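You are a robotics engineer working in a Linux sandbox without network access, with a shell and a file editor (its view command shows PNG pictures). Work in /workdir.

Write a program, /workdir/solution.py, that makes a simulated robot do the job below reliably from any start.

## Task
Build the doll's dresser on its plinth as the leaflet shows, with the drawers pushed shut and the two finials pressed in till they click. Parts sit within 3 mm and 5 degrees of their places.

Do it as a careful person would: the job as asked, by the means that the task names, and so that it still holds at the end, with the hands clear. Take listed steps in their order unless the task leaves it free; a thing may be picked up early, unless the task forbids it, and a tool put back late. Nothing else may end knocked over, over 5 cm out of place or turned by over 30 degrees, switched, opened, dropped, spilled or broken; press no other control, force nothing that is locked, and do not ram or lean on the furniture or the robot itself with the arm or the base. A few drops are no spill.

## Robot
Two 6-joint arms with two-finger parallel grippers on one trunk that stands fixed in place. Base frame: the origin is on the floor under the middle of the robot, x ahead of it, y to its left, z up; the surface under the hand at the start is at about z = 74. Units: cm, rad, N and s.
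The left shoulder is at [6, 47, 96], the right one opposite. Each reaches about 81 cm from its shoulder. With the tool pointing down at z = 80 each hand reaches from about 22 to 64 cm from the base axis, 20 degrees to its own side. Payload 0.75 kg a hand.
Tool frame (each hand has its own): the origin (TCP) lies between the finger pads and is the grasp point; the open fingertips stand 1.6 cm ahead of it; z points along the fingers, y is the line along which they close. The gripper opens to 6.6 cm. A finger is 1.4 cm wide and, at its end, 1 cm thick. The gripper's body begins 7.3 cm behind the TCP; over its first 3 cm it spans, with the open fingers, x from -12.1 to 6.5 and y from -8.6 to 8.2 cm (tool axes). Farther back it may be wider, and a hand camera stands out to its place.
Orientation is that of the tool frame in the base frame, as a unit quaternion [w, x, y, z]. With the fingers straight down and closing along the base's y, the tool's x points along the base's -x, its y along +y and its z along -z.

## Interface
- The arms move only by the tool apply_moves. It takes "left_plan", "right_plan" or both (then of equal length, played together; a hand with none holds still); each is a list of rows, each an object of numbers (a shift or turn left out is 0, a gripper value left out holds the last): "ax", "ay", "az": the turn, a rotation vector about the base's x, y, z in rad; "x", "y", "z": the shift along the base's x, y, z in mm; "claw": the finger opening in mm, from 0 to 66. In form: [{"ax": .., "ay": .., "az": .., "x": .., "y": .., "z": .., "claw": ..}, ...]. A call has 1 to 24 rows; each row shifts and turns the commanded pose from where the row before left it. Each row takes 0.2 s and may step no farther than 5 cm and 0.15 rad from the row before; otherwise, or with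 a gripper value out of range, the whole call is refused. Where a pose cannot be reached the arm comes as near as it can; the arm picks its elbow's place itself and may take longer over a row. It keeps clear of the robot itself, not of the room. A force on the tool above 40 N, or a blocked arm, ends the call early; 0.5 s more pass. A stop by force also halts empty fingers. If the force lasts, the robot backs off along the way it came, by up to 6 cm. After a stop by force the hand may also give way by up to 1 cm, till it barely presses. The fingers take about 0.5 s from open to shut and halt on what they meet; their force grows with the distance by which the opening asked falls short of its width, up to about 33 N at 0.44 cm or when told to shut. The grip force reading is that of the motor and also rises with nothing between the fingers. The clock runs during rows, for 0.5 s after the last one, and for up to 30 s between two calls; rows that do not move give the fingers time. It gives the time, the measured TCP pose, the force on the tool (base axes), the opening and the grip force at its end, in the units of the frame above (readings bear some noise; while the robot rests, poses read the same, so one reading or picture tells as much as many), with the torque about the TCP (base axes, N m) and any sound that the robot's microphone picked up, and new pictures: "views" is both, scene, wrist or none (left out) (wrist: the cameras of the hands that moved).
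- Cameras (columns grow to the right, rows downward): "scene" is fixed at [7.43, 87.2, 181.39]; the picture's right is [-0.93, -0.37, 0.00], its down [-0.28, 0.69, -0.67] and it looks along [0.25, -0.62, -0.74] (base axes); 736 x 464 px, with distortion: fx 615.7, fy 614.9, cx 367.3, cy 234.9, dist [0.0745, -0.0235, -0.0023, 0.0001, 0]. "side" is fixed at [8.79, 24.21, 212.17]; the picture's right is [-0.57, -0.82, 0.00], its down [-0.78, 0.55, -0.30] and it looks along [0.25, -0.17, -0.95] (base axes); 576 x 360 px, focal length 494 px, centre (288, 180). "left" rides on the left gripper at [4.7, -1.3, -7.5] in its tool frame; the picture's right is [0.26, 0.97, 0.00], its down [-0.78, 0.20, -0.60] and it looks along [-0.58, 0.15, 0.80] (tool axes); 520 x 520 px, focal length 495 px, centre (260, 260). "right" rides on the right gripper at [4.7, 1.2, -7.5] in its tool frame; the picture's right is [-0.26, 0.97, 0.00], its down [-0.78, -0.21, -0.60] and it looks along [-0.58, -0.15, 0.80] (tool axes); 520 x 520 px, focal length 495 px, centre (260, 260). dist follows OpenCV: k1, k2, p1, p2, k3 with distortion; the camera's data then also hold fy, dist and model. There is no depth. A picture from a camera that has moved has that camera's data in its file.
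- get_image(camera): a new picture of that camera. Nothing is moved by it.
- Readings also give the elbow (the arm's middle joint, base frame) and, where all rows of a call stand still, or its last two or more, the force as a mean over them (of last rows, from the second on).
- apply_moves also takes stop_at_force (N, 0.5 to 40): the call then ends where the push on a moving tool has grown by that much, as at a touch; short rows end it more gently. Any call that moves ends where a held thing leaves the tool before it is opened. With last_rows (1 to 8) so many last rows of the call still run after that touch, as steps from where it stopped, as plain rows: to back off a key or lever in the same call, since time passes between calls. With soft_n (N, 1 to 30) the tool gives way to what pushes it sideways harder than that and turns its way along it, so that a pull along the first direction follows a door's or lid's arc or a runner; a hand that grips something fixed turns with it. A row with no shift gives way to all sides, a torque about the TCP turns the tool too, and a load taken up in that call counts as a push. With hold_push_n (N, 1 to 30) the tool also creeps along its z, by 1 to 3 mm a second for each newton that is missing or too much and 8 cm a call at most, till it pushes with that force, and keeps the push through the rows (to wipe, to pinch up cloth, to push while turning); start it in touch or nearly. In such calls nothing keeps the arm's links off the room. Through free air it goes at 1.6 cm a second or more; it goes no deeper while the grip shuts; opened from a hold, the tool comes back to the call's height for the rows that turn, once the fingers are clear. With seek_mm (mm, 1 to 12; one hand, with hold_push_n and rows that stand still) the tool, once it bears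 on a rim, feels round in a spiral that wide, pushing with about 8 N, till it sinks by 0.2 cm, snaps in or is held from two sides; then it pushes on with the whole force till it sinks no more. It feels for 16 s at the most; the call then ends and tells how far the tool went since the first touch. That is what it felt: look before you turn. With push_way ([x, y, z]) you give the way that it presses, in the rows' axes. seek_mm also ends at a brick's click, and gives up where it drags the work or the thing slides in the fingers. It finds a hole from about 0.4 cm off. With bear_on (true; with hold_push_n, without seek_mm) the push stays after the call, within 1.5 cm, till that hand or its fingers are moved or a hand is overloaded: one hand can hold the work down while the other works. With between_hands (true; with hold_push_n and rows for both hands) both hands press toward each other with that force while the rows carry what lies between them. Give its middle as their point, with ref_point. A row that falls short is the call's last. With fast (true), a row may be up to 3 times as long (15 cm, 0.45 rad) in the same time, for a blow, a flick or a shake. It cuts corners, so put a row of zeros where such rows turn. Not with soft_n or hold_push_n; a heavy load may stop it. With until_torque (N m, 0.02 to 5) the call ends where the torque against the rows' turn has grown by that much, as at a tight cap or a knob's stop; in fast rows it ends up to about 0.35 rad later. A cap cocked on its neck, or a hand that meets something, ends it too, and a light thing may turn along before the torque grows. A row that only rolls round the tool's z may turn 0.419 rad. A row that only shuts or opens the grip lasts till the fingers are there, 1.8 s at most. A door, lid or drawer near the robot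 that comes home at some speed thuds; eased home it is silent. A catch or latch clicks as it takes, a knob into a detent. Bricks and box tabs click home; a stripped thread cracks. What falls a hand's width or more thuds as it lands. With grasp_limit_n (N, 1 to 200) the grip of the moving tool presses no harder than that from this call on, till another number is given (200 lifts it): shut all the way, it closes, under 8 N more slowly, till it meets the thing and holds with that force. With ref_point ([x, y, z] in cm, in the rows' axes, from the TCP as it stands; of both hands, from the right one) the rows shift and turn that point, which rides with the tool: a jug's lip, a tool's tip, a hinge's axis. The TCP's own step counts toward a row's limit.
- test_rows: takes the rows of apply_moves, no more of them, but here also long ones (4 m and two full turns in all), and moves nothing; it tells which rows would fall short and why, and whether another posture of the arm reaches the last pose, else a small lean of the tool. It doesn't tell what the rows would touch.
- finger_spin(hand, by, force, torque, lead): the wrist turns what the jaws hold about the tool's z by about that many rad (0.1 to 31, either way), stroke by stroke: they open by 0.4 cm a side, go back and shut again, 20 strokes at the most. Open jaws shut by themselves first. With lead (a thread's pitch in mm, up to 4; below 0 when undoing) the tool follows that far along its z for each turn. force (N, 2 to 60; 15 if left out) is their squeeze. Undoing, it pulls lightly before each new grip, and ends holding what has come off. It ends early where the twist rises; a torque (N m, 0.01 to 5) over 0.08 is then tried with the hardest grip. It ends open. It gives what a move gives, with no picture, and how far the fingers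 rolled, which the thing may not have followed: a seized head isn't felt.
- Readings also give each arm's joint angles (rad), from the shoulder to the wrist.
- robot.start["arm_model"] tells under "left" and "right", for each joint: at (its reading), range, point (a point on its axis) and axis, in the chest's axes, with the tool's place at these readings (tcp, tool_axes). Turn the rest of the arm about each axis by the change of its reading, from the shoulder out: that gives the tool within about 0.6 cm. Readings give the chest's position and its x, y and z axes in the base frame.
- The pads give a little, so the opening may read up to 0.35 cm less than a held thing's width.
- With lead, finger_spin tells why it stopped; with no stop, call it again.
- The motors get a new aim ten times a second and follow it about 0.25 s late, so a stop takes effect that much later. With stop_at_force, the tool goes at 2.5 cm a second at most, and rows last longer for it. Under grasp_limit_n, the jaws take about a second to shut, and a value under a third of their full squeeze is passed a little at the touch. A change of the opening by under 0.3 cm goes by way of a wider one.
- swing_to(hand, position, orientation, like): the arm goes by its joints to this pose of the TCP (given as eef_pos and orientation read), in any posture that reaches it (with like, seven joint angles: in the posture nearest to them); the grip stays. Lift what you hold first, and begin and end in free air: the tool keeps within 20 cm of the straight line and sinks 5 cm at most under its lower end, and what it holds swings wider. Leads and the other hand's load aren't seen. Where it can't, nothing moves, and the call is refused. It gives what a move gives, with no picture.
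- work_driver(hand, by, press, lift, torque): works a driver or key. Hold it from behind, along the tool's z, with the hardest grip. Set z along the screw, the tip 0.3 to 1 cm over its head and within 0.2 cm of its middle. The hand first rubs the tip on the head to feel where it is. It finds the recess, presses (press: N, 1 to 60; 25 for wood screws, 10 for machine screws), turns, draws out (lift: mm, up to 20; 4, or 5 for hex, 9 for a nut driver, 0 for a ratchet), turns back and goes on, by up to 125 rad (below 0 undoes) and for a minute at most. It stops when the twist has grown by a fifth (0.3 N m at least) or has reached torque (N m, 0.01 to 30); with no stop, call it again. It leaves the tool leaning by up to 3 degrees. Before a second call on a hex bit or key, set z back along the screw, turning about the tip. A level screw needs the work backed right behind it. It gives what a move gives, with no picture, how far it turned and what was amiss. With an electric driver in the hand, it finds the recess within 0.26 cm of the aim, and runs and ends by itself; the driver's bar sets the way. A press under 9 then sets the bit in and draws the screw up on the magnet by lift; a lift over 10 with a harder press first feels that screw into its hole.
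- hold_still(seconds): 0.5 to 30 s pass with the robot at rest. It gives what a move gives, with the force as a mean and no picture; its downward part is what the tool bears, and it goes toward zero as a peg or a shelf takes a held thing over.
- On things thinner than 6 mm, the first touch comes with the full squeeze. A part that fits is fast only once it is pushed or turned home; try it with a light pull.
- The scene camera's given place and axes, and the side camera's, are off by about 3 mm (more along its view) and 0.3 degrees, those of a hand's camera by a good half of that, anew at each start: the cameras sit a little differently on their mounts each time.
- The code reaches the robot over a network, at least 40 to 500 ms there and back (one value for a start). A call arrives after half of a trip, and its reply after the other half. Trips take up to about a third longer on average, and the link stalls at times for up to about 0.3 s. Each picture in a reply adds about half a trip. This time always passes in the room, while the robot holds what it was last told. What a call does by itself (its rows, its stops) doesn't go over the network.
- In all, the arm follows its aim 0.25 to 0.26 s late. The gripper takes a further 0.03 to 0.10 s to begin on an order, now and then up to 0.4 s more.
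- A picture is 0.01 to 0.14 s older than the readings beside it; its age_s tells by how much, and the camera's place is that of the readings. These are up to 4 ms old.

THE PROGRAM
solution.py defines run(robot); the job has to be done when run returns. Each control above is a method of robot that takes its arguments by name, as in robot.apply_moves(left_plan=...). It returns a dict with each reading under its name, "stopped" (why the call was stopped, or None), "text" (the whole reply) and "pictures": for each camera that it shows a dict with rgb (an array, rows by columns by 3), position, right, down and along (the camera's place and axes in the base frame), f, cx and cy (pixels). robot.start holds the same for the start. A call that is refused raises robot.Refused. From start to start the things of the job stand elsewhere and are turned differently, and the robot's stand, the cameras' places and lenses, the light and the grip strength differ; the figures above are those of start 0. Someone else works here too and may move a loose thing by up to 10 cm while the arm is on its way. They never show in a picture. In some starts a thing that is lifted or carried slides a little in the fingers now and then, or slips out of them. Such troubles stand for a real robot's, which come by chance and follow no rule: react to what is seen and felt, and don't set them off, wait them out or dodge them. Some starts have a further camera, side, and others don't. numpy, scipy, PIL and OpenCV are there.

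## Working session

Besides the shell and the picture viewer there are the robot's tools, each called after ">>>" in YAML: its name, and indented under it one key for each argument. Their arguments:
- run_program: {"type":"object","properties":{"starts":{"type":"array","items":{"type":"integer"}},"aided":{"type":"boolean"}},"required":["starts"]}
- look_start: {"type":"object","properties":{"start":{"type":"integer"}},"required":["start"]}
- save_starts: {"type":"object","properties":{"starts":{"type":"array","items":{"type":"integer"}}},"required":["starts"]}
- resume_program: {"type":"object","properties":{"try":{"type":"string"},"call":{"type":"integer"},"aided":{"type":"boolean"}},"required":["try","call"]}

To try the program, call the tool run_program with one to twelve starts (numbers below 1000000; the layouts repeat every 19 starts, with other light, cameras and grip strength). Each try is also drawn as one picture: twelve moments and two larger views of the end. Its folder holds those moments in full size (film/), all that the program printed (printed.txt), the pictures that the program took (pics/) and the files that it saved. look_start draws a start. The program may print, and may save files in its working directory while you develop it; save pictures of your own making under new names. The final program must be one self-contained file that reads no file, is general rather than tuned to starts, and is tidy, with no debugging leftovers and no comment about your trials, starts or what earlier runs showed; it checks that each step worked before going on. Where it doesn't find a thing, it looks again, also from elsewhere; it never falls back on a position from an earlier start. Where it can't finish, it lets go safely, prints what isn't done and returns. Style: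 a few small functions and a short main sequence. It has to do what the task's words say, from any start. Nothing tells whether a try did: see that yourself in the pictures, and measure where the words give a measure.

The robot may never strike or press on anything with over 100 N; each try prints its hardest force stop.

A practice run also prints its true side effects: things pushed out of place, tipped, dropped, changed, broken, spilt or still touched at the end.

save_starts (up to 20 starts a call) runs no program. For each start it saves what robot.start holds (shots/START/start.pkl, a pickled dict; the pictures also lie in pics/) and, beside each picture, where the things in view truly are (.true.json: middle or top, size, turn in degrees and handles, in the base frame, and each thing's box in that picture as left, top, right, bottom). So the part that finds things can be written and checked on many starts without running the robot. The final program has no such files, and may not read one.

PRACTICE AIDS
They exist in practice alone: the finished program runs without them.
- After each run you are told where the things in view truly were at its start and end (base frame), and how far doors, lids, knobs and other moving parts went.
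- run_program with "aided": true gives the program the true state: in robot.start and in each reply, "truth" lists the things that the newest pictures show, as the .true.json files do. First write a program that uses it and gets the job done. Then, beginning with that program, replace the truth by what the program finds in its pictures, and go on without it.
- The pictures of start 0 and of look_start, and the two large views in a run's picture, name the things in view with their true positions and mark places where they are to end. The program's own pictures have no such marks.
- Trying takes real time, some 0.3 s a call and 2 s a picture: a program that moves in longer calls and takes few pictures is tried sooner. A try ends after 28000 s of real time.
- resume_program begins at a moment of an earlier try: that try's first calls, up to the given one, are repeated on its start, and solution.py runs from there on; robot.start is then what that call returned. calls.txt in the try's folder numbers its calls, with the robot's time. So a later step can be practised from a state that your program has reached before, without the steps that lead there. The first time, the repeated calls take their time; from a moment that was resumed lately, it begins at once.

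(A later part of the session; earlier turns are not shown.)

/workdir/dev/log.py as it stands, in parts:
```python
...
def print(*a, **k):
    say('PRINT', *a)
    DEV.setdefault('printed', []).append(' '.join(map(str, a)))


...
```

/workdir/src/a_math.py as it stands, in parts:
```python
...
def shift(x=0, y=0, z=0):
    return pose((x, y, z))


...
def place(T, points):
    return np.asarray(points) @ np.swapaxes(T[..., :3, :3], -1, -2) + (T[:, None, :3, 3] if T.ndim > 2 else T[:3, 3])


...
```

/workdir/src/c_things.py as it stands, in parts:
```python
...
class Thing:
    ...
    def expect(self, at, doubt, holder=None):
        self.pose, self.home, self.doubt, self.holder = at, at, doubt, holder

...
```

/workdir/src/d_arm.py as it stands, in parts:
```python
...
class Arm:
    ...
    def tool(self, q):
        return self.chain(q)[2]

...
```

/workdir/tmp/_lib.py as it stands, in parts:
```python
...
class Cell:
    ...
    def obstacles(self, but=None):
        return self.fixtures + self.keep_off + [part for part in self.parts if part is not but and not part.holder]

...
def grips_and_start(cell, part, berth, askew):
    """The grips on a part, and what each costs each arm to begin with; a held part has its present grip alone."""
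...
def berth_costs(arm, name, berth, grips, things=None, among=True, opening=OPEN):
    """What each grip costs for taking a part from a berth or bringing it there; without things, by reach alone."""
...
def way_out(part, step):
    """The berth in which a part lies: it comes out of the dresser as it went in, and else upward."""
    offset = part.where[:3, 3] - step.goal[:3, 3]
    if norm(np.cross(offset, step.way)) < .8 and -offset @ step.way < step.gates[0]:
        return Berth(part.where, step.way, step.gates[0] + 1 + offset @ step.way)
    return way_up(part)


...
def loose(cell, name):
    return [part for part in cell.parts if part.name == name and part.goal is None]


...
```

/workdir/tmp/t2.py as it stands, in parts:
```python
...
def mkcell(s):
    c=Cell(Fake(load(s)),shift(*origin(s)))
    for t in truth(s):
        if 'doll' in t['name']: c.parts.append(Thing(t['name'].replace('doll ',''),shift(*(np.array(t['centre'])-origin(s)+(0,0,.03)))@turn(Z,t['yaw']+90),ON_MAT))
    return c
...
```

```bash
cd /workdir && cat src/i_skills.py src/j_main.py
```

```text
# ---------------------------------------------------------------- looking for parts

LOOKOUTS = [(-7, 22), (-7, -24), (-9, 3), (-7, -8), (4, 20), (4, -20), (-18, 26), (-18, -26), (-18, 0), (6, 0),
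            (-4, 38), (-4, -38)]
FROM_ABOVE, FROM_ASIDE = np.array([-.5, -.3, 1]), np.array([-1, -.4, .5])


def check(cell, *arms):
    """Looks; a part that has gone from its place on the mat is sought in the same pictures."""
    cell.look(*arms)
    cell.seek([part for part in cell.parts if part.missed and part.doubt is ON_MAT])


def look_down_on(cell, x, y):
    """Looks at a place of the mat with the nearer of the free hands."""
    arm = min(cell.arms, key=lambda arm: abs(arm.base[1, 3] - y) + 100 * bool(cell.load(arm)))
    posture = viewpoint(cell, arm, np.array([x, y, 0.]), FROM_ABOVE * (1, arm.sign, 1), (34, 40))
    go_to_work(cell, arm, [arm.tool(posture)], OPEN)
    check(cell, arm)
    if not arm.calibrated:
        cell.calibrate(*cell.views)
    cell.search(*cell.views)


def survey(cell):
    """Looks over the mat, place by place, till all parts are known and both cameras are calibrated."""
    for x, y in LOOKOUTS:
        if cell.lost or not all(arm.calibrated for arm in cell.arms):
            look_down_on(cell, x, y)


def go_watched(cell, arm, poses, point, opening=None):
    """Takes an arm to the first of its working poses, and the other hand's camera to where it sees a point."""
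    watcher, postures = cell.other(arm), arm.solve(np.array(poses))
    if not np.isfinite(postures).all():
        raise Mishap(f"that is out of the {arm.name} arm's reach")

    def watch():
        side, beside = FROM_ASIDE * (1, watcher.sign, 1), arm_balls(arm, [*postures[::-1], arm.angles], OPEN, cell.load(arm))
        travel(cell, watcher, viewpoint(cell, watcher, point, side, (20, 24, 29, 35), beside), OPEN)

    try:
        watch()
        travel(cell, arm, postures[0], opening)
    except Mishap:
        travel(cell, watcher, RESTING)
        travel(cell, arm, postures[0], opening)
        with contextlib.suppress(Mishap):
            watch()


def refind(cell, part, guesses):
    """Tries other poses for a part whose edges fit the last pictures poorly; tells whether it is seen then."""
    if not part.clearly_seen:
        rivals = [Thing(part.name, T, 4 * part.doubt, part.holder) for T in [part.pose, *guesses]]
        for best in cell.fitting(cell.views, rivals, but=part)[:1]:
            if best.fits_better_than(part):
                part.pose, part.edges_found, part.edges_in_view = best.pose, best.edges_found, best.edges_in_view
    return part.seen


def check_hold(cell, part, *arms):
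    """Finds how a part sits in the fingers, by these arms' cameras or both; tells how far it has slid."""
    if part.holder.opening < EMPTY:
        raise Mishap(f"the {part.name} has slipped out of the fingers")
    check(cell, *arms or cell.arms)
    slides = [shift(x, 0, z) for x, z in ((.6, 0), (-.6, 0), (0, .6), (0, 1.2), (.6, .8), (-.6, .8))]
    swings = [turn(Y, side * angle) for angle in (5, 10, 16, 23, 31, 40, 50, 62, 75, 90) for side in (1, -1)]
    askew = part.home[:3, :3] @ skew(part.name, inv(part.home))
    squarings = [moved(np.eye(4), np.r_[0, 0, 0, -share * askew]) for share in (.5, 1) if part.doubt is ASKEW]
    guesses = [shift(*PAD) @ slip @ shift(*-PAD) @ part.home for slip in squarings + slides + swings]
    if not refind(cell, part, guesses) and part.edges_in_view > 1.5 * part.enough_edges:
        raise Mishap(f"the {part.name} is not to be seen in the {part.holder.name} hand")
    slip, part.home = norm(part.from_home() * (1, 1, 1, 4, 4, 4)), part.pose
    return slip


def view_dresser(cell):
    """Looks at the dresser from its front with each free hand."""
    free = [arm for arm in cell.arms if not cell.load(arm)]
    middle = Z * max(part.goal[2, 3] for part in cell.parts if part.goal is not None) / 2
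    for arm in free:
        other, side = cell.other(arm), FROM_ASIDE * (1, 1.5 * arm.sign, 1)
        beside = arm_balls(other, other.angles, OPEN, cell.load(other))
        travel(cell, arm, viewpoint(cell, arm, middle, side, (27, 31, 35), beside), OPEN)
    check(cell, *free)


# ---------------------------------------------------------------- handling

def take(cell, part, leg, then=()):
    """Closes a hand on a part, where it lies or where the other hand holds it."""
    arm, planned, name = leg.arm, part.where, part.name

    def tool(before):
        return part.where @ leg.tool @ shift(z=-before)

    go_to_work(cell, arm, [tool(BACK_OFF), tool(0), *then], OPEN)
    for _ in range(3):
        if part.holder:
            check_hold(cell, part)
        else:
            check(cell, arm)
            cell.seek([part] if part in cell.parts and not part.seen else [])
        if part not in cell.parts or part.name != name or norm(step_to(planned, part.where) * (1, 1, 1, 6, 6, 6)) > 2:
            raise Mishap(f"the {name} is not where it was")
        if norm(step_to(arm.where, tool(BACK_OFF))[:3]) < 1:
            break
        arm.go(tool(BACK_OFF))
    arm.run_up(tool(1.5), tool(0)[:3, 2], .17 - .3 * norm(skew(name, leg.tool)), clear_of(leg.width))
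    arm.slide(tool(0))
    if norm(step_to(arm.where, tool(0))[:3]) > .45:
        raise Mishap(f"the fingers do not get round the {name}")
    arm.grip(0)
    if not leg.width - .4 < arm.opening < leg.width + .7:
        raise Mishap(f"the fingers closed to {arm.opening} cm on the {name}")


def back_off(arm, width):
    arm.grip(clear_of(width))
    arm.slide(arm.where @ shift(z=-1.2))
    arm.go(arm.where @ shift(z=1.2 - BACK_OFF))


def hold(part, leg):
    part.expect(inv(leg.tool), ASKEW if norm(skew(part.name, leg.tool)) > .06 else GRIPPED, leg.arm)
    part.width, leg.arm.clicked = leg.width, False


def pick_up(cell, part, leg, berth):
    lift = shift(*-berth.way * berth.length)
    take(cell, part, leg, [lift @ part.where @ leg.tool])
    hold(part, leg)
    leg.arm.slide(lift @ leg.arm.where)
    if part.doubt is ASKEW:
        check_hold(cell, part, leg.arm)


def let_go(part):
    arm = part.holder
    part.expect(part.where, LET_GO)
    part.clicked = arm.clicked
    back_off(arm, part.width)


def meeting(cell, part, leg):
    """The holder's joint angles at which the other hand can best take the part over."""
    giver, count = part.holder, 6000
    tools = np.array([inv(part.pose), leg.tool])
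    middle = np.mean([arm.base[:3, 3] for arm in cell.arms], 0)
    at = np.c_[dice.uniform(-17, -8, count), middle[1] + dice.uniform(-8, 8, count), dice.uniform(9, 20, count)]
    poses = pose(at, Rotation.random(count, random_state=dice).as_matrix()) @ shift(*-tools[:, :3, 3].mean(0))
    visits = [(arm, arm.solve(poses @ tool @ shift(z=-back))) for arm, tool in zip((giver, leg.arm), tools) for back in (0, BACK_OFF)]
    cost = sum(strain(q) + .05 * np.square(np.nan_to_num(q[:, 3])) for _, q in visits) + at[:, 2] / 10
    cost += sum(np.maximum((poses @ tool @ arm.camera.pose)[:, 2, 2] + .4, 0) for arm, tool in zip((giver, leg.arm), tools))
    best = np.argsort(cost)[:min(200, np.isfinite(cost).sum())]
    if len(best):
        gaps = [room_for_arm(arm, q[best], OPEN, cell.obstacles()) for arm, q in visits]
        gaps.append(room(place(poses[best], part.shape.points), 0, cell.obstacles()))
        gaps.append(.8 + ball_gaps(arm_balls(giver, visits[0][1][best], clear_of(part.width)),
                                   arm_balls(leg.arm, visits[2][1][best], clear_of(leg.width))).diagonal())
        cost = cost[best] + tightness(np.min(gaps, 0), 1.8, 3)
        if np.isfinite(cost).any():
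            return visits[0][1][best[cost.argmin()]]
    raise Mishap(f"the hands cannot meet with the {part.name}")


def hand_over(cell, part, leg):
    giver, width = part.holder, part.width
    go_to_work(cell, giver, [giver.tool(meeting(cell, part, leg))])
    check_hold(cell, part, giver)
    take(cell, part, leg)
    hold(part, leg)
    back_off(giver, width)


def lay_down(cell, part, berth, look=True):
    arm = part.holder

    def tool(above):
        return shift(z=above) @ berth.pose @ inv(part.pose)

    go_to_work(cell, arm, [tool(berth.length), tool(0) @ shift(z=-BACK_OFF), tool(0)])
    if look and check_hold(cell, part, arm) > 1:
        raise Mishap(f"the {part.name} has shifted in the fingers")
    with contextlib.suppress(*[Mishap] * (not look)):
        arm.go(tool(.5))
        arm.slide(tool(-.15))
    let_go(part)
    part.expect(pose((*part.pose[:2, 3], berth.pose[2, 3]), berth.pose[:3, :3]), ON_MAT)


# ---------------------------------------------------------------- joining

FINGERTIPS = np.array([(x, y, 1.6) for x in both(.6) for y in both(.85)])
PEEP = 3.5


def mates(cell, step):
    return [part for part in cell.parts if part.name == step.mates and part.goal is not None]


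def joints(cell, step):
    """For each mate of a step, the point where the part will first touch it, and how far that lies off its place."""
    for mate in mates(cell, step):
        point = np.clip(place(inv(mate.goal), step.goal[:3, 3] - 10 * step.way), mate.shape.low, mate.shape.high)
        yield place(mate.goal, point), place(mate.pose, point) - place(mate.goal, point)


def mates_offset(cell, step):
    return np.mean([off for _, off in joints(cell, step)], 0)


def still_to_go(cell, part, step):
    """How far the part is from home along its way, at the joint where it is farthest."""
    return max((point + off - place(part.where @ inv(step.goal), point)) @ step.way for point, off in joints(cell, step))


def short_of_goal(part, step):
    return step_to(part.where, step.goal)[:3] @ step.way


def in_line(cell, part, step):
    """Whether a part lies in its joints, be it not yet home."""
    aside = np.cross(step_to(step.goal, part.where)[:3] - mates_offset(cell, step), step.way)
    askew = np.cross(part.where[:3, 2], Z) if part.name == "finial" else step_to(step.goal, part.where)[3:]
    return norm(aside) < .4 and norm(askew) < .13 and -.35 < still_to_go(cell, part, step) < step.gates[-1] - .2


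def found_in_joints(cell, part, step):
    """Seeks a part in the last pictures along the line on which it goes in."""
    return refind(cell, part, [shift(*-step.way * back) @ step.goal for back in (0, .4, .8, 1.3, 1.8)])


def watch_joint(cell, part, step):
    """Looks at a held part and at its mates, which one that is slid in may have tipped back."""
    for mate in mates(cell, step):
        mate.pose = mate.home
    if check_hold(cell, part) > .7:
        raise Mishap(f"the {part.name} has shifted in the fingers")
    for mate in mates(cell, step) if step.way[0] else ():
        heel = mate.goal @ shift(mate.shape.high[0], 0, mate.shape.low[2] + .9)
        refind(cell, mate, [heel @ turn(Y, angle) @ inv(heel) @ mate.goal for angle in (3, 6, 10, 15)])
    if all(mate.missed for mate in mates(cell, step)):
        raise Mishap(f"the {step.mates} is not in its place")
    return still_to_go(cell, part, step)


def tool_for(part, step, before, aside=0):
    """The tool's pose at which a held part is so far before its goal."""
    return shift(*aside - step.way * before) @ step.goal @ inv(part.pose)


def pass_gate(cell, part, step, gate):
    """Pushes a held part through a gate; where it sticks, it is drawn back and aimed a little otherwise.
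    Past the first gate the mates lean sideways as the part leads them, so it follows them that way no longer."""
    arm, first = part.holder, gate == step.gates[0]
    length = .65 if first else min(.65, step.gates[0] - gate - .8)
    for attempt in range(7):
        offset = mates_offset(cell, step) * (1 if first else np.maximum(step.way, Z))
        aside = offset + step.high * Z + np.cross(dice.normal(0, .025 * min(attempt, 3), 3), step.way)
        arm.run_up(tool_for(part, step, gate + .35, aside), step.way, .07, length=length)
        for depth in (.5, .8):
            arm.slide(tool_for(part, step, gate - depth, aside))
            if arm.clicked or (left := watch_joint(cell, part, step)) < gate - .3:
                return
            if left > gate - .05 or (mates_offset(cell, step) - offset) @ step.way > .3:
                break
        arm.slide(shift(*-step.way * (gate + .6 - short_of_goal(part, step))) @ arm.where)
        watch_joint(cell, part, step)
    raise Mishap(f"the {part.name} does not go in")


def fit_in(cell, part, step):
    """Leads a held part through its gates, while the other hand's camera watches too, and lets go."""
    arm, last = part.holder, tool_for(part, step, step.short)
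    mouth = step.goal[:3, 3] + step.way * ((part.shape.starts @ step.way).max() - step.gates[0])
    go_watched(cell, arm, [tool_for(part, step, step.gates[0] + 1.2), last @ shift(z=-BACK_OFF), last], mouth)
    watch_joint(cell, part, step)
    for gate in step.gates:
        if still_to_go(cell, part, step) > gate - .3:
            pass_gate(cell, part, step, gate)
    rest = still_to_go(cell, part, step) - step.short
    end = tool_for(part, step, short_of_goal(part, step) - rest - .12, step.high / 2 * Z)
    for force in (0, 2, 4, 6) if part.name == "finial" else [0]:
        if rest > .1 and not arm.clicked:
            arm.slide(end, force * step.way)
    let_go(part)


@functools.cache
def pokes():
    """Poses of a shut hand that points more or less along z and has the foremost bit of its tips at the origin."""
    turns = np.array([turn(Z, bearing) @ turn(Y, tilt) @ turn(Z, roll - bearing) for tilt in range(0, 60, 12)
                      for bearing in range(0, 360, 30 if tilt else 360) for roll in range(0, 360, 30)])
    corners = place(turns, FINGERTIPS)
    weights = np.exp(corners[..., 2:] / .3)
    foremost = np.c_[((weights * corners).sum(1) / weights.sum(1))[:, :2], corners[..., 2].max(1)]
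    return pose(-foremost) @ turns


def press(cell, part, step, force):
    """Pushes a part home with shut fingers, after a look between them."""
    facing = turn(Y, 90 if step.way[0] else 180) @ pokes()

    def tool(part_at, before):
        return shift(*place(part_at, step.spot) - before * step.way) @ facing

    options = []
    for arm in cell.arms:
        start, end = arm.solve(tool(part.where, 2.5)), arm.solve(tool(step.goal, .5))
        cost = strain(start) + 3 * strain(end) + .4 * abs(np.nan_to_num(start) - arm.angles).sum(1)
        cost += 5 - 5 * facing[:, :3, 2] @ step.way + 2 * step.way[0] * abs(facing[:, 2, 2])
        fine = np.isfinite(cost)
        cost[fine] += tightness(room_for_arm(arm, start[fine], PEEP, cell.obstacles()), .5, 1.5)
        cost[fine] += tightness(room_for_arm(arm, end[fine], 0, cell.obstacles(but=part) + [Thing(part.name, step.goal)]), .2, .5)
        options.append((cost.min(), arm, cost.argmin()))
    cost, arm, choice = min(options, key=lambda option: option[0])
    if not np.isfinite(cost):
        raise Mishap(f"no fingertip gets at the {part.name}")
    facing, arm.clicked = facing[choice], False
    go_watched(cell, arm, [tool(part.where, 2.5), tool(step.goal, 0)], place(part.where, step.spot), PEEP)
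    check(cell, *cell.arms)
    arm.run_up(tool(part.where, .6), step.way, .12, 0)
    arm.slide(tool(shift(*mates_offset(cell, step) * (1 - abs(step.way))) @ step.goal, -.15), force * step.way)
    arm.slide(shift(*-step.way) @ arm.where)
    arm.go(tool(step.goal, 2.5 + short_of_goal(part, step)), PEEP)
    part.pose, part.clicked = step.goal, part.clicked or arm.clicked
# ---------------------------------------------------------------- the job

ATTEMPTS, ROUNDS = 8, 60


def loose(cell, name):
    return [part for part in cell.parts if part.name == name and part.goal is None]


def choose(cell, step):
    """The best plan for one of the loose parts of the step's kind, or else for a thing in its way."""
    parts = cell.held or loose(cell, step.name)
    if not parts:
        raise Mishap(f"no {step.name} is to be seen")
    for askew in (False, True):
        options = [plan(cell, part, step, askew) if part.name == step.name else plan_aside(cell, part) for part in parts]
        best = min(options, key=lambda option: option.cost)
        if not np.isfinite(best.cost) and not askew and (hindrance := in_the_way(cell, parts, step)):
            best = plan_aside(cell, parts[0] if cell.held else hindrance)
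        if np.isfinite(best.cost):
            return best
    raise Mishap(f"the {step.name} cannot be brought to its place as it lies")


def bring(cell, step):
    """Takes a loose part of the step's kind to its place, regripping it on the way as needed."""
    for _ in range(12):
        if not cell.held:
            survey(cell)
        _, part, leg, then = choose(cell, step)
        if not part.holder:
            pick_up(cell, part, leg, way_out(part, step))
            continue
        hold(part, leg)
        if then is None:
            fit_in(cell, part, step)
            return part
        (hand_over if isinstance(then, Leg) else lay_down)(cell, part, then)
    raise Mishap(f"the {step.name} gets no nearer")


def seat(cell, part, step):
    """Looks whether a part that was let go in its joints is home, and pushes it there if it isn't."""
    for attempt in range(6):
        part.home = shift(*-step.way * short_of_goal(part, step)) @ step.goal
        part.doubt = WOBBLY + spread(*.25 * step.way, 0, 0, 0)
        part.pose = part.home if part.name == "finial" else part.pose
        check(cell, *cell.arms)
        if not part.clearly_seen:
            view_dresser(cell)
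            if not found_in_joints(cell, part, step):
                part.expect(part.pose, ASKEW)
                cell.seek([] if refind(cell, part, []) else [part])
        if part not in cell.parts or not in_line(cell, part, step):
            raise Mishap(f"the {part.name} is not in its joints")
        home = max(still_to_go(cell, part, step), short_of_goal(part, step)) < .15
        if part.clicked or home and (part.name != "finial" or attempt > 3):
            part.home = part.goal = step.goal
            part.doubt = WOBBLY
            return
        part.home = part.pose
        press(cell, part, step, step.force + attempt * max(step.force / 2, .4))
    raise Mishap(f"the {part.name} does not go home")


def inspect(cell):
    """Looks the dresser over; a part that has come out of its place counts as loose again."""
    view_dresser(cell)
    built = [(step, cell.built(step)) for step in STEPS if cell.built(step)]
    for step, part in built:
        if found_in_joints(cell, part, step) and short_of_goal(part, step) > .2:
            part.expect(part.pose, LET_GO)
            part.goal, part.clicked = None, False
    cell.seek([part for _, part in built if part.missed])


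def put_aside(cell, part):
    aside = plan_aside(cell, part)
    if not np.isfinite(aside.cost):
        raise Mishap(f"there is no room to lay the {part.name} down")
    lay_down(cell, part, aside.then, look=False)


def make_sure_of(cell, part, step):
    """Leaves a held part in its joints, or draws it clear and looks at it; if that fails, it is laid down."""
    arm = part.holder
    if part.name == step.name and (arm.clicked or in_line(cell, part, step)):
        let_go(part)
        return
    if norm(part.where[:3, 3] - step.goal[:3, 3]) < step.gates[0] + 1:
        berth = way_out(part, step)
        arm.slide(shift(*-berth.way * berth.length) @ arm.where)
    for from_nearby in (False, True):
        if from_nearby:
            go_watched(cell, arm, [arm.where], part.where[:3, 3])
        with contextlib.suppress(Mishap):
            check_hold(cell, part)
            return
    put_aside(cell, part)


def recover(cell, step):
    """Gets the hands clear of what they touch after a mishap, and makes sure of what they hold."""
    cell.parts = [part for part in cell.parts if not (part.holder and part.holder.opening < EMPTY)]
    for arm in [arm for arm in cell.arms if not cell.load(arm)]:
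        with contextlib.suppress(Mishap):
            if room_for_arm(arm, arm.angles[None], arm.opening, cell.obstacles() + cell.held) < .8:
                back_off(arm, arm.opening)
            if cell.setbacks > 1:
                travel(cell, arm, RESTING)
    for part in cell.held:
        make_sure_of(cell, part, step)


def advance(cell):
    """Does the first step of the leaflet that is still open."""
    if cell.setbacks:
        recover(cell, cell.open_steps[0])
    if any(part.missed and part.goal is not None for part in cell.parts):
        inspect(cell)
    step = cell.open_steps[0]
    started = [part for part in loose(cell, step.name) if not part.holder and in_line(cell, part, step)]
    seat(cell, started[0] if started else bring(cell, step), step)


def set_up(robot):
    """Finds the kit by the first camera that shows it, or gives None."""
    cameras = [name for name in ("scene", "side", "left", "right") if name in robot.start["pictures"]]
    for name in 2 * cameras:
        kit = find_kit(robot.get_image(camera=name)["pictures"][name])
        if kit is not None:
            return Cell(robot, kit)


def stand_clear(cell):
    """Lays down what is still held, and takes both hands away."""
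    for _ in range(3):
        with contextlib.suppress(Mishap, cell.robot.Refused):
            if cell.open_steps:
                recover(cell, cell.open_steps[0])
            for part in cell.held:
                put_aside(cell, part)
            for arm in cell.arms:
                travel(cell, arm, RESTING)
            return


def build(cell):
    for _ in range(ROUNDS):
        try:
            if cell.open_steps:
                advance(cell)
            if not cell.open_steps:
                inspect(cell)
            cell.setbacks = 0
        except (Mishap, cell.robot.Refused) as trouble:
            print(f"Trying again: {trouble}.")
            cell.setbacks += 1
        if cell.setbacks == ATTEMPTS or not (cell.setbacks or cell.open_steps):
            return


def run(robot):
    cell = set_up(robot)
    if cell is None:
        print("Nothing is done: the kit is not to be seen.")
        return
    build(cell)
    stand_clear(cell)
    left = ", ".join(step.name for step in cell.open_steps)
    print(f"Not done: {left}." if left else "The dresser is built.")
```

```bash
cd /workdir && cat tmp/t2.py && cat dev/log.py && cat fake.py && cat tmp/tally.py && cat brief.sh lg.sh
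```

```text
import sys,os; sys.path.insert(0,'/workdir'); os.environ['OMP_NUM_THREADS']='1'; os.environ['OPENBLAS_NUM_THREADS']='1'
from lib import *
def mkcell(s):
    c=Cell(Fake(load(s)),shift(*origin(s)))
    for t in truth(s):
        if 'doll' in t['name']: c.parts.append(Thing(t['name'].replace('doll ',''),shift(*(np.array(t['centre'])-origin(s)+(0,0,.03)))@turn(Z,t['yaw']+90),ON_MAT))
    return c
def desc(P,leg):
    T=P@leg.tool; sp=place(leg.tool,PAD)
    f=lambda v:','.join(f'{x+0:.1f}'.replace('0.','.').replace('-.0','0').replace('.0','0') if abs(x)<1 else f'{x:.1f}' for x in v)
    return f"{leg.arm.name[0].upper()}[{leg.width} @{f(sp)} z{f(leg.tool[:3,2])}]"
def sim(s):
    c=mkcell(s); lines=[]
    for i,step in enumerate(STEPS):
        t=time.time(); out=''; first=None
        for _ in range(9):
            try: pl=choose(c,step)
            except Mishap as e: out+=' FAIL '+str(e); p=loose(c,step.name)[0]; break
            cost,p,leg,nxt=pl; first=first if first is not None else cost
            if p.name!=step.name or (isinstance(nxt,Berth) and p not in [q for q in loose(c,step.name)]):
                out+=f' ASIDE {p.name} {p.pose[:2,3].round(0)}->{nxt.pose[:2,3].round(0)} '; p.expect(nxt.pose,ON_MAT); first=None; continue
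            if not p.holder: out+=desc(p.where,leg); hold(p,leg); continue
            hold(p,leg)
            if nxt is None: break
            if isinstance(nxt,Leg): out+=' >hand> '+desc(p.where,nxt); hold(p,nxt)
            else: out+=f' >down {nxt.pose[:2,3].round(0)} up{nxt.pose[2,:3].round(0)}> '; p.expect(nxt.pose,ON_MAT)
        else: out+=' LOOP'
        p.expect(step.goal,IN_PLACE); p.goal=step.goal
        if ALL or first is None or first>2.5 or 'FAIL' in out or '>' in out: lines.append(f'{s} {i} {step.name:13s} {first or 0:.1f} {out} ({time.time()-t:.0f}s)')
    return '\n'.join(lines)
ALL='-a' in sys.argv
if __name__=='__main__':
    with multiprocessing.Pool(2) as P:
        for r in P.imap(sim,[int(a) for a in sys.argv[1:] if a[0]!='-']): print(r,flush=True)
import pickle, time, traceback, zlib, base64
np.set_printoptions(linewidth=220, suppress=True, precision=2)
DEV = dict(calls=0, looks=0, t=0, moves=[], truth=[])


class Spy:
    def __init__(self, robot):
        self.r, self.start, self.Refused = robot, robot.start, robot.Refused

    def __getattr__(self, name):
        if name.startswith('__') or name == 'r': raise AttributeError(name)
        def call(**k):
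            reply = getattr(self.r, name)(**k)
            DEV['calls'] += 1
            DEV['t'] = reply.get('t', DEV['t'])
            if reply.get('truth'): DEV['truth'] = reply['truth']
            DEV['reply'] = reply
            if True:
                extra = [l for l in reply['text'].splitlines() if (name != 'get_image' or 'heard' in l) and not l.startswith(('left_', 'right_', 'chest', 't:', 'stops so far'))]
                if extra or reply['stopped']: say('   !!', name, reply['stopped'], extra, {k: v for k, v in reply.items() if 'force' in k or 'sound' in k} if reply['stopped'] else '')
            return reply
        return call


LOG = []


def say(*a):
    line = ' '.join(map(str, (f"[{DEV['calls']} {DEV['t']:.0f}s]", *a)))
    LOG.append(line)
    with open('log.txt', 'a') as f: f.write(line + '\n')


_print = print
def print(*a, **k):
    say('PRINT', *a)
    DEV.setdefault('printed', []).append(' '.join(map(str, a)))


def fmt(v):
    v = np.asarray(v)
    return ' '.join(f'{x * 10:+.1f}' for x in v[:3]) + ('|' + ' '.join(f'{np.degrees(x):+.1f}' for x in v[3:]) if len(v) > 3 else '')


def state_of(cell):
    robot = cell.robot
    cell.robot = None
    for a in cell.arms: a.robot = None
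    ids = {id(b): i for i, b in enumerate(cell.arms)}
    def thing(t): return {k: (ids[id(v)] if k == 'holder' and v is not None else v) for k, v in t.__dict__.items()}
    out = {k: ([thing(t) for t in v] if k in ('parts', 'fixtures', 'keep_off') else v) for k, v in cell.__dict__.items() if k not in ('arms', 'views')}
    out['arms'] = [{k: (thing(v) if k == 'camera' else v) for k, v in a.__dict__.items()} for a in cell.arms]
    out = pickle.dumps(out)
    cell.robot = robot
    for a in cell.arms: a.robot = robot
    return out


def cell_of(data, robot):
    d = pickle.loads(data)
    cell = Cell.__new__(Cell)
    arms = [Arm.__new__(Arm) for _ in range(2)]
    def thing(k):
        t = Thing(k['name'], k['pose']); t.__dict__.update(k)
        if t.holder is not None: t.holder = arms[t.holder]
        for D in (ON_MAT, IN_PLACE, WOBBLY, IN_HOLDER, LET_GO, GRIPPED, ASKEW):
            if t.doubt is not None and np.array_equal(D, t.doubt): t.doubt = D
        return t
    for a, k in zip(arms, d['arms']):
        a.__dict__.update(k); a.camera = thing(k['camera']); a.robot = robot
    cell.__dict__.update({k: ([thing(t) for t in v] if k in ('parts', 'fixtures', 'keep_off') else v) for k, v in d.items()})
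    cell.arms, cell.robot, cell.setbacks, cell.views = arms, robot, d.get('setbacks', 0), []
    return cell


def true_pose(cell, part):
    names = {'worktop': 'dresser worktop', 'red drawer': 'red doll drawer', 'blue drawer': 'blue doll drawer'}
    c = [t for t in DEV['truth'] if t['name'] == names.get(part.name, part.name)]
    if not c: return ''
    kit = cell.arms[0].kit[:3, 3]
    o = np.array([54 + 5 * round((kit[0] - 54) / 5), 7.5 + 5 * round((kit[1] - 7.5) / 5), 76.5])
    t = min(c, key=lambda t: norm(np.array(t['centre']) - o - part.where[:3, 3]))
    return f" true-est {fmt(np.array(t['centre']) - o - part.where[:3, 3])} yaw {t['yaw'] + 90:.0f} tilt {t['tilt']}"


_look, _photo, _send, _follow = Cell.look, Cell.photo, Arm.send, Arm.follow


def look(cell, *arms):
    before, tools, poses = state_of(cell), [a.where for a in arms], {id(p): p.pose for p in cell.parts}
    t0 = time.process_time()
    _look(cell, *arms)
    views = cell.views
    DEV['looks'] += 1
    pickle.dump(dict(truth=DEV['truth'], calls=DEV['calls'], before=before, after=state_of(cell), arms=[a.name for a in arms], f=[v.f for v in views],
                     jpg=[cv2.imencode('.jpg', v.rgb, [cv2.IMWRITE_JPEG_QUALITY, 95, cv2.IMWRITE_JPEG_SAMPLING_FACTOR, cv2.IMWRITE_JPEG_SAMPLING_FACTOR_444])[1] for v in views]), open(f"look{DEV['looks']:03d}.pkl", 'wb'))
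    everything = cell.parts + cell.fixtures
    say(f" look{DEV['looks']}", *[f'{a.name[0]} {fmt(step_to(T, a.where))}' for a, T in zip(arms, tools)],
        f"all {sum(p.edges_found for p in everything):.0f}/{sum(p.edges_in_view for p in everything):.0f}",
        *[f'MISSED {p.name} {p.edges_found:.0f}/{p.edges_in_view:.0f}' for p in cell.parts if p.missed])
    p = DEV.get('part')
    if p in cell.parts:
        step = DEV.get('step')
        togo = f" togo {still_to_go(cell, p, step):.2f} off {fmt(step_to(step.goal, p.where))}" if step and mates(cell, step) and norm(p.where[:3, 3] - step.goal[:3, 3]) < step.gates[0] + 2 else f" at {p.where[:3, 3]} {np.degrees(step_to(np.eye(4), p.where)[3:]).round(1)}"
        say(f"     {p.name} {p.edges_found:.0f}/{p.edges_in_view:.0f}{togo} changed {fmt(step_to(poses[id(p)], p.pose))}" + true_pose(cell, p))
        for m in cell.parts:
            if m.goal is not None and norm(m.from_home() * (1, 1, 1, 6, 6, 6)) > .17: say(f"        mate {m.name} {m.goal[:3, 3]} {m.edges_found:.0f}/{m.edges_in_view:.0f} off {fmt(m.from_home())}" + true_pose(cell, m))
    DEV['moves'].append(('look', [(a.name, a.reading, a.error, a.doubt) for a in arms]))


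def follow(arm, path, force=None, opening=None, **k):
    start, trim = arm.angles, arm.trim
    _follow(arm, path, force, opening, **k)
    reply = DEV['reply']
    DEV['moves'].append(('move', arm.name, start, np.array(path), arm.order, arm.reading, arm.error, force, trim, DEV.get('phase'), reply[arm.name + '_ft_force']))
    if DEV.get('loud', 1) and DEV.get('phase') != 'travel':
        say(f"       {arm.name[0]} move {fmt(step_to(arm.tool(start), arm.tool(path[-1]))[:3])} miss {fmt(step_to(arm.tool(path[-1]), arm.where))} F {reply[arm.name + '_ft_force']} open {arm.opening}/{reply[arm.name + '_grip_force']}", '' if force is None or not force.any() else f'push {norm(force)}')
    return reply


Cell.look, Arm.follow = look, follow


def traced(name, show=lambda *a, **k: ''):
    inner = globals()[name]
    def outer(*a, **k):
        phase, DEV['phase'] = DEV.get('phase'), name
        for x in a:
            if isinstance(x, Thing): DEV['part'] = x
        if show: say(name, show(*a, **k))
        try:
            return inner(*a, **k)
        except Mishap as e:
            say('   MISHAP in', name, e)
            raise
        finally:
            DEV['phase'] = phase
    globals()[name] = outer


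def leg_text(leg):
    return f"{leg.arm.name} w{leg.width} at {place(leg.tool, PAD).round(1)} z{leg.tool[:3, 2].round(2)} cam{leg.tool[:3, 0].round(1)}"


traced('travel', None)
traced('take', lambda c, p, l, *_: f'{p.name} at {p.where[:3, 3]} {leg_text(l)}')
traced('fit_in', lambda c, p, s: f'{p.name} to {s.goal[:3, 3]}')
traced('hand_over')
traced('lay_down', lambda c, p, b, **k: f'{b.pose[:3, 3]} {b.pose[:3, :3].round(1).tolist()}')
traced('let_go')
traced('pass_gate', lambda c, p, s, g: f'{g}')
traced('put_aside')
traced('look_down_on', lambda c, x, y: f'{x} {y}')
traced('press', lambda c, p, s, f: f'{p.name} {f}')
traced('seat')
traced('recover')
traced('inspect')
traced('view_dresser')
traced('stand_clear')
_advance, _refind, _search = advance, refind, Cell.search


def advance(cell):
    step = cell.open_steps[0]
    index = [s is step for s in STEPS].index(True)
    if index != DEV.get('index'):
        pickle.dump(dict(state=state_of(cell), calls=DEV['calls'], index=index), open(f'state{index:02d}.pkl', 'wb'))
        say(f'=== STEP {index} {step.name}')
    DEV['step'], DEV['index'] = step, index
    try:
        return _advance(cell)
    finally:
        pickle.dump(DEV['moves'], open('moves.pkl', 'wb'))


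def refind(cell, part, guesses):
    before = part.pose, part.edges_found, part.edges_in_view
    seen = _refind(cell, part, guesses)
    if part.pose is not before[0]: say(f'     REFOUND {part.name} {before[1]:.0f}/{before[2]:.0f} -> {part.edges_found:.0f}/{part.edges_in_view:.0f} by {fmt(step_to(before[0], part.pose))}' + true_pose(cell, part))
    return seen


def search(cell, view):
    lost, old = cell.lost, list(cell.parts)
    _search(cell, view)
    if lost: say('     search', lost, '->', [f'{p.name} {p.where[:3, 3]} {np.degrees(step_to(np.eye(4), p.where)[3:]).round()}{true_pose(cell, p)}' for p in cell.parts if p not in old])


Cell.search = search
_run = run


def run(robot):
    t0 = time.time()
    try:
        globals().get('dev_run', _run)(Spy(robot))
    except Exception:
        print(traceback.format_exc()[-900:])
    pickle.dump(DEV['moves'], open('moves.pkl', 'wb'))
    say('real', round(time.time() - t0), 'cpu', round(time.process_time()))
    _print(LOG[-1], 'step', DEV.get('index'), '|', ' | '.join(DEV.get('printed', []))[-500:])
"""fake.py START [drop=K] [first=I]: runs the logged build on a purely kinematic stand-in (catches exceptions)"""
import os,sys,shutil; os.environ['OMP_NUM_THREADS']='1'; os.environ['OPENBLAS_NUM_THREADS']='1'
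sys.path.insert(0,'/workdir')
import build as _b
from tools import load,truth
ARGS=dict(a.split('=') for a in sys.argv[2:]); S=int(sys.argv[1])
START,TRUTH=load(S),truth(S)
src=_b.source(['/workdir/dev/log.py']); f=f'/workdir/tmp/_fake{S}.py'; open(f,'w').write(src)
out=f'/workdir/runs/fake{S}_start{S}'; shutil.rmtree(out,ignore_errors=True); os.makedirs(out); os.chdir(out)
exec(compile(src,f,'exec'))
cv2.setNumThreads(1); FRICTION*=0; SAG_BY_LEVER*=0; STIFFNESS*=30
OFF={0:(0,0),8:(0,0),11:(0,0),1:(-5,0),3:(0,5),15:(0,5),17:(0,5),4:(-5,10),6:(5,10),7:(0,-5),16:(0,-5),18:(5,0)}
o=OFF.get(S%19,(-5,-5)); O=np.array([54+o[0],7.5+o[1],76.5])
class Sim:
    class Refused(Exception): pass
    def __init__(s):
        s.start=START; s.kit=shift(*O); s.w=Cell(s,s.kit); s.t=0; s.grips=0; s.moves=0
        for t in TRUTH:
            if 'doll' in t['name']: s.w.parts.append(Thing(t['name'].replace('doll ',''),shift(*(np.array(t['centre'])-O+(0,0,.03)))@turn(Z,t['yaw']+90),ON_MAT))
        s.cmd={a.name:a.where for a in s.w.arms}; s.also={}
    def reply(s,extra=''):
        r=dict(t=s.t,stopped=None,text='t: 0'+extra)
        for a in s.w.arms:
            r.update({a.name+'_joint angles':np.insert(a.reading,2,0).round(3),a.name+'_eef_pos':place(s.kit,a.where[:3,3]).round(2),a.name+'_opening':round(a.opening,2),a.name+'_ft_force':[0,0,0],a.name+'_grip_force':0})
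        return r
    def put(s,a):
        q=a.solve(s.cmd[a.name])
        if not np.isfinite(q).all():
            old=JOINT_STOPS.copy(); JOINT_STOPS[:]+=[[-.2],[.2]]; q=a.solve(s.cmd[a.name]); JOINT_STOPS[:]=old
        a.reading=q+1.0*a.sag(q); a.where=a.tool(a.reading)
    def near(s,p):
        for step in STEPS:
            d=step_to(p.where,step.goal)[:3]
            if step.name==p.name and norm(np.cross(d,step.way))<.6 and -9<d@step.way<step.gates[0]: return step,d@step.way
        return None,0
    def fall(s,p,wild=False):
        step,d=s.near(p); T=p.where
        if step and not wild: p.expect(shift(-d*step.way[0])@step.goal,ON_MAT); return
        rests=list(resting_poses(p.shape,1)); R=max(rests,key=lambda R:np.trace(R[:3,:3].T@T[:3,:3]))
        p.expect(shift(*T[:2,3],0)@R,ON_MAT)
    def swing_to(s,hand,position,orientation,like):
        s.cmd[hand]=inv(s.kit)@pose(position,Rotation.from_quat(np.roll(orientation,-1)).as_matrix()); s.put(s.arm(hand)); return s.reply()
    def arm(s,n): return s.w.arms[n=='right']
    def apply_moves(s,**k):
        (key,rows),=k.items(); a=s.arm(key[:-5]); extra=''; assert 1<=len(rows)<=24
        for r in rows:
            st=np.array([r.get(c,0) for c in ('x','y','z','ax','ay','az')])/(10,10,10,1,1,1); assert norm(st[:3])<=5 and norm(st[3:])<=.15
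            s.cmd[a.name]=moved(s.cmd[a.name],st); s.put(a); s.t+=.2; p=s.w.load(a)
            if p:
                step,d=s.near(p)
                if step and d<0:
                    if d<-.03 and p.name=='finial': extra='\nheard: snap'
                    a.reading=a.solve(shift(*step.way*d)@a.where); a.where=a.tool(a.reading)
            if 'claw' in r:
                c=r['claw']/10; assert 0<=c<=6.6
                if c>a.opening+.05:
                    s.also.pop(a.name,None)
                    if p and s.also: b=s.w.other(a); p.expect(inv(b.where)@p.where,GRIPPED,b); s.also={}
                    elif p: s.fall(p)
                    a.opening=c
                elif not p and a.name not in s.also:
                    was,a.opening=a.opening,c
                    for p in s.w.parts[1:] if c==0 and was>.3 else ():
                        if room(place(a.where,[PAD])[None],0,[p])[0]<.15 or 'drawer' in p.name and norm(place(a.where,PAD)-p.where[:3,3])<2:
                            L=place(inv(a.where)@p.where,p.shape.points); L=L[(abs(L[:,0])<1)&(abs(L[:,2]-1.)<1)]
                            a.opening=(1.4 if p.name=='finial' else np.ptp(L[:,1]))-.1; s.grips+=1; s.moves=0
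                            if p.holder: s.also[a.name]=1
                            else: p.expect(inv(a.where)@p.where,GRIPPED,a)
            if a.opening==0:
                for p in s.w.parts:
                    step,d=s.near(p)
                    if step and not p.holder:
                        tips=place(a.where,FINGERTIPS); gap=place(p.where,step.spot)-tips[(tips@step.way).argmax()]
                        if norm(np.cross(gap,step.way))<1.3 and -.5<gap@step.way<0: p.expect(shift(*step.way*min(d,-gap@step.way))@p.where,ON_MAT)
        s.moves+=1; s.t+=.7
        if str(s.grips) in ARGS.get('drop','').split(',') and s.moves==3 and s.w.load(a): say('FAKE DROP',s.w.load(a).name,s.w.load(a).where[:3,3]); p=s.w.load(a); p.expect(shift(*dice.uniform((-14,-8),(-9,8)),0)@pose(axes=p.where[:3,:3]),ON_MAT); s.fall(p,True); a.opening=0
        return s.reply(extra)
    def get_image(s,camera):
        if camera in('scene','side'): return dict(s.reply(),pictures=START['pictures'])
        a=s.arm(camera); pic=dict(rgb=np.zeros((1040,1040,3),np.uint8),f=990,cx=520,cy=520)
        d=draw(View(pic,a.camera),s.w.scenery()); rgb=cv2.resize(np.nan_to_num(d.colours,nan=170).astype(np.uint8)[d.face],(520,520),interpolation=cv2.INTER_AREA)
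        return dict(s.reply(),pictures={camera:dict(rgb=rgb,f=495,cx=260,cy=260)})
if 'steps' in ARGS: STEPS[:]=[STEPS[int(k)] for k in ARGS['steps'].split(',')]
run(Sim())
"""per start and step: gate pushes / presses / mishaps"""
import sys,glob,re
for d in sorted(glob.glob(f'/workdir/runs/{sys.argv[1]}_*'),key=lambda d:int(d.split('start')[1])):
    L=open(d+'/log.txt').read().splitlines(); out=[]; cur=None; phase=''
    for l in L:
        m=re.search(r'=== STEP (\d+)',l)
        if m: cur=dict(i=int(m.group(1)),g=0,p=0,m=0,h=0,l=0); out.append(cur)
        if cur is None: continue
        m=re.match(r'\[\d+ \d+s\] (\w+)',l)
        if m: phase=m.group(1)
        if phase=='fit_in' and ' looking' not in l and re.search(r' togo ',l): cur['g']+=1
        if re.search(r's\] press ',l): cur['p']+=1
        if 'Trying again' in l: cur['m']+=1
        if re.search(r's\] hand_over',l): cur['h']+=1
        if re.search(r's\] lay_down',l): cur['l']+=1
    print(d.split('start')[1],' '.join(f"{o['i']}:{o['g']}"+'p'*o['p']+'h'*o['h']+'l'*o['l']+'!'*o['m'] for o in out), L[-1].split(']')[0]+']')
#!/bin/bash
# brief.sh RUN fromstep tostep [lines] [regex]
awk -v s="=== STEP $2 " -v e="=== STEP $3 " 'index($0,s){f=1} index($0,e){f=0} f' runs/$1*/log.txt | grep -E "${5:-take|togo|mate |MISHAP|let_go|press|REFOUND|!!|lay_down|hand_over|view_d|search}" | head -${4:-30} | sed -E 's/ +/ /g; s/changed [^t]*//; s/drawer shelf/ds/; s/cupboard side/cs/; s/plate shelf/ps/; s/rack side/rs/; s/^\[([0-9]+) [0-9]+s\]/\1/; s/true-est/T/; s/; the commanded.*//' | cut -c1-${W:-125}
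#!/bin/bash
# lg.sh RUN_START fromstep [lines] [width]
awk -v s="=== STEP $2 " 'index($0,s){f=1} f' runs/$1*/log.txt | head -${3:-60} | cut -c1-${4:-190} | sed -E 's/ +/ /g'
```

```bash
cd /workdir && time python3 tmp/t2.py 0 -a 2>&1 | cut -c1-220
```

```text
0 0 cupboard side 0.7 L[0.6 @-1.2,0,2.3 z.6,0,-.8] (2s)
0 1 cupboard side 0.5 L[0.6 @0,0,2.3 z.3,0,-10] (1s)
0 2 cupboard side 0.4 L[0.6 @0,0,2.3 z.1,0,-10] (1s)
0 3 drawer shelf  10.2 R[4.5 @0,-3.1,.5 z0,.1,-10] >down [-17.   2.] up[0. 0. 1.]> L[4.5 @0,3.1,.5 z0,-.1,-10] (3s)
0 4 worktop       3.8 R[5.8 @0,-4.7,0 z0,.8,-.6] (1s)
0 5 back panel    1.4 L[0.5 @0,3.8,3.0 z0,-.9,-.5] (0s)
0 6 red drawer    0.4 L[5.5 @-1.2,0,.5 z.3,0,-10] (1s)
0 7 red drawer    0.3 L[5.5 @-1.2,0,.5 z.7,0,-.7] (1s)
0 8 blue drawer   1.2 R[5.5 @-1.2,0,.5 z.7,0,-.7] (1s)
0 9 blue drawer   3.5 R[5.5 @-.7,0,.5 z.2,0,-10] >down [-17.  -4.] up[0. 0. 1.]> L[5.5 @-1.2,0,.5 z.4,0,-.9] (5s)
0 10 rack side     1.6 L[0.6 @-.3,0,2.7 z.7,0,-.7] (1s)
0 11 rack side     0.6 L[0.6 @-.3,0,2.7 z.3,0,-10] (1s)
0 12 plate shelf   7.7 R[2.4 @0,-4.8,0 z0,.1,-10] >hand> L[0.6 @-.9,1.5,0 z1.0,0,0] (2s)
0 13 plate shelf   4.0 L[2.4 @0,4.8,0 z0,-.2,-10] >hand> R[0.6 @-.5,0,0 z.9,.5,0] (1s)
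0 14 cornice       1.2 L[3.7 @0,1.5,0 z0,-.6,-.8] (1s)
0 15 finial        2.5 R[1.4 @0,0,.3 z.1,.7,-.7] (5s)
0 16 finial        4.8 R[1.4 @0,0,.3 z.2,.9,-.4] (7s)
real	0m33.254s
user	0m32.133s
sys	0m0.959s
```

```bash
cd /workdir && cat > tmp/t60.py <<'E'
import sys; sys.path.insert(0,'/workdir/tmp'); sys.argv+=['-x']
from t2 import *
s=int(sys.argv[1]); c=mkcell(s)
for step in STEPS[:3]:
    p=loose(c,step.name)[0]; p.expect(step.goal,IN_PLACE); p.goal=step.goal
step=STEPS[3]; part=loose(c,step.name)[0]
grips,so_far=grips_and_start(c,part,way_out(part,step),False)
goal = Berth(shift(*-step.way * step.short) @ step.goal, step.way, step.gates[0] + 1.2 - step.short)
spots=place(grips.tool,PAD[None])[:,0].round(2)
for arm in c.arms:
    r=berth_costs(arm,part.name,goal,grips,None,opening=0)
    g=berth_costs(arm,part.name,goal,grips,c.obstacles(but=part),opening=0)
    for sp in np.unique(spots,axis=0):
        m=(spots==sp).all(1)
        k=np.flatnonzero(m)[g[m].argmin()]
        print(arm.name,sp,'start %.1f'%so_far[arm][m].min(),'goal reach %.1f'%r[m].min(),'goal %.1f'%g[m].min(),'both %.1f'%(g+so_far[arm])[m].min(),grips.tool[k,:3,2].round(2))
E
python3 tmp/t60.py 0; grep -h "take drawer shelf" runs/012_*/log.txt | cut -c1-150 | head -30
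```

```text
left [ 0.  -4.8  0. ] start inf goal reach 0.0 goal 2.3 both inf [ 0.   -0.31 -0.95]
left [ 0.  -4.4  0. ] start inf goal reach 0.0 goal 1.6 both inf [ 0.   -0.31 -0.95]
left [ 0.   -3.1   0.45] start inf goal reach 0.0 goal inf both inf [0. 1. 0.]
left [ 0.  -2.1  0. ] start inf goal reach 0.0 goal inf both inf [0. 1. 0.]
left [ 0.  -1.8  0. ] start inf goal reach 0.0 goal inf both inf [0. 1. 0.]
left [ 0.  -1.5  0. ] start inf goal reach 0.0 goal inf both inf [0.   0.95 0.31]
left [0.  1.5 0. ] start inf goal reach 0.0 goal 0.4 both inf [ 0.   -0.31 -0.95]
left [0.  1.8 0. ] start inf goal reach 0.0 goal 0.6 both inf [ 0.   -0.31 -0.95]
left [0.  2.1 0. ] start inf goal reach 0.0 goal 0.2 both inf [ 0.   -0.21 -0.98]
left [0.   3.1  0.45] start inf goal reach 0.0 goal 0.1 both inf [ 0.   -0.1  -0.99]
left [0.  4.4 0. ] start inf goal reach 0.0 goal 8.5 both inf [ 0. -0. -1.]
left [0.  4.8 0. ] start inf goal reach 0.0 goal inf both inf [0.   0.91 0.41]
right [ 0.  -4.8  0. ] start 0.0 goal reach 0.3 goal inf both inf [0. 1. 0.]
right [ 0.  -4.4  0. ] start 0.0 goal reach 0.3 goal inf both inf [0. 1. 0.]
right [ 0.   -3.1   0.45] start 0.0 goal reach 0.4 goal inf both inf [0. 1. 0.]
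right [ 0.  -2.1  0. ] start 0.1 goal reach 0.6 goal inf both inf [0. 1. 0.]
right [ 0.  -1.8  0. ] start 0.1 goal reach 0.6 goal inf both inf [0. 1. 0.]
right [ 0.  -1.5  0. ] start 0.1 goal reach 0.7 goal inf both inf [0.   0.95 0.31]
right [0.  1.5 0. ] start 0.2 goal reach inf goal inf both inf [0.   0.91 0.41]
right [0.  1.8 0. ] start 0.2 goal reach inf goal inf both inf [0.   0.91 0.41]
right [0.  2.1 0. ] start 0.2 goal reach inf goal inf both inf [0.   0.91 0.41]
right [0.   3.1  0.45] start 0.0 goal reach inf goal inf both inf [0.   0.87 0.5 ]
right [0.  4.4 0. ] start 0.3 goal reach inf goal inf both inf [0.   0.91 0.41]
right [0.  4.8 0. ] start 0.3 goal reach inf goal inf both inf [0.   0.91 0.41]
[85 185s] take drawer shelf at [ -3.5 -18.2   1.1] right w4.5 at [ 0.  -5.1  0.3] z[ 0.    0.67 -0.74] cam[0.  0.7 0.7]
[94 212s] take drawer shelf at [-13.2  -12.9    8.92] left w4.5 at [0.  1.5 0.3] z[ 0.   -0.41 -0.91] cam[ 0.   0.9 -0.4]
[82 159s] take drawer shelf at [ -3.5 -18.2   1.1] right w4.5 at [ 0.  -5.1  0.3] z[ 0.    0.67 -0.74] cam[0.  0.7 0.7]
[91 182s] take drawer shelf at [-13.14 -13.01   8.86] left w4.5 at [0.  1.5 0.3] z[ 0.   -0.41 -0.91] cam[ 0.   0.9 -0.4]
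[89 168s] take drawer shelf at [ -3.5 -18.2   1.1] right w4.5 at [ 0.  -1.5  0.3] z[ 0.    0.41 -0.91] cam[ 0.  -0.9 -0.4]
[82 178s] take drawer shelf at [ -3.5 -18.2   1.1] right w4.5 at [ 0.  -5.1  0.3] z[ 0.    0.67 -0.74] cam[0.  0.7 0.7]
[91 201s] take drawer shelf at [-14.52 -10.21   9.66] left w4.5 at [0.  1.5 0.3] z[ 0.   -0.41 -0.91] cam[ 0.   0.9 -0.4]
[79 174s] take drawer shelf at [ -3.5 -18.2   1.1] left w4.5 at [0.  1.5 0.3] z[ 0.   -0.41 -0.91] cam[ 0.   0.9 -0.4]
[83 161s] take drawer shelf at [ -3.5 -18.2   1.1] right w4.5 at [ 0.  -1.5  0.3] z[ 0.    0.41 -0.91] cam[ 0.  -0.9 -0.4]
[76 150s] take drawer shelf at [ -3.5 -18.2   1.1] right w4.5 at [ 0.  -5.1  0.3] z[ 0.    0.67 -0.74] cam[0.  0.7 0.7]
[86 174s] take drawer shelf at [-13.03 -21.34   9.89] left w4.5 at [0.  1.5 0.3] z[ 0.   -0.41 -0.91] cam[ 0.   0.9 -0.4]
[84 156s] take drawer shelf at [ -3.5 -18.2   1.1] right w4.5 at [ 0.  -5.1  0.3] z[ 0.    0.67 -0.74] cam[0.  0.7 0.7]
[93 180s] take drawer shelf at [-12.96  -8.07   9.01] left w4.5 at [0.  1.5 0.3] z[ 0.   -0.41 -0.91] cam[ 0.   0.9 -0.4]
[80 159s] take drawer shelf at [ -3.5 -18.2   1.1] right w4.5 at [ 0.  -1.5  0.3] z[ 0.    0.41 -0.91] cam[ 0.  -0.9 -0.4]
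[91 190s] take drawer shelf at [ -3.5 -18.2   1.1] right w4.5 at [ 0.  -5.1  0.3] z[ 0.    0.67 -0.74] cam[0.  0.7 0.7]
[100 214s] take drawer shelf at [-17.67  -7.72   7.9 ] left w4.5 at [0.  1.5 0.3] z[ 0.   -0.41 -0.91] cam[ 0.   0.9 -0.4]
[242 611s] take drawer shelf at [-0.68  0.02  4.92] left w4.5 at [0.  3.2 0.3] z[ 0.   -0.1  -0.99] cam[ 0.   1.  -0.1]
[202 400s] take drawer shelf at [ -3.5 -18.2   1.1] right w4.5 at [ 0.  -5.1  0.3] z[ 0.    0.67 -0.74] cam[0.  0.7 0.7]
[213 425s] take drawer shelf at [ -3.58 -18.18   1.1 ] right w4.5 at [ 0.  -5.1  0.3] z[ 0.    0.67 -0.74] cam[0.  0.7 0.7]
[223 453s] take drawer shelf at [ -3.57 -18.16   1.1 ] right w4.5 at [ 0.  -3.2  0. ] z[ 0.    0.74 -0.67] cam[ 0.  -0.7 -0.7]
[231 474s] take drawer shelf at [-13.38  -7.51   9.18] left w4.5 at [0.  1.5 0.3] z[ 0.   -0.31 -0.95] cam[ 0.  -1.   0.3]
[95 170s] take drawer shelf at [ -3.5 -18.2   1.1] right w4.5 at [ 0.  -5.1  0.3] z[ 0.    0.67 -0.74] cam[0.  0.7 0.7]
[104 195s] take drawer shelf at [-17.51  -2.1    8.16] left w4.5 at [0.  1.5 0.3] z[ 0.   -0.41 -0.91] cam[ 0.   0.9 -0.4]
[239 470s] take drawer shelf at [-7.52 15.45  0.31] left w4.5 at [ 0.  -1.5  0.3] z[ 0. -0. -1.] cam[ 0.  1. -0.]
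[256 509s] take drawer shelf at [-7.94 12.96  0.3 ] left w4.5 at [0.  1.5 0.3] z[ 0.   -0.31 -0.95] cam[ 0.  -1.   0.3]
```

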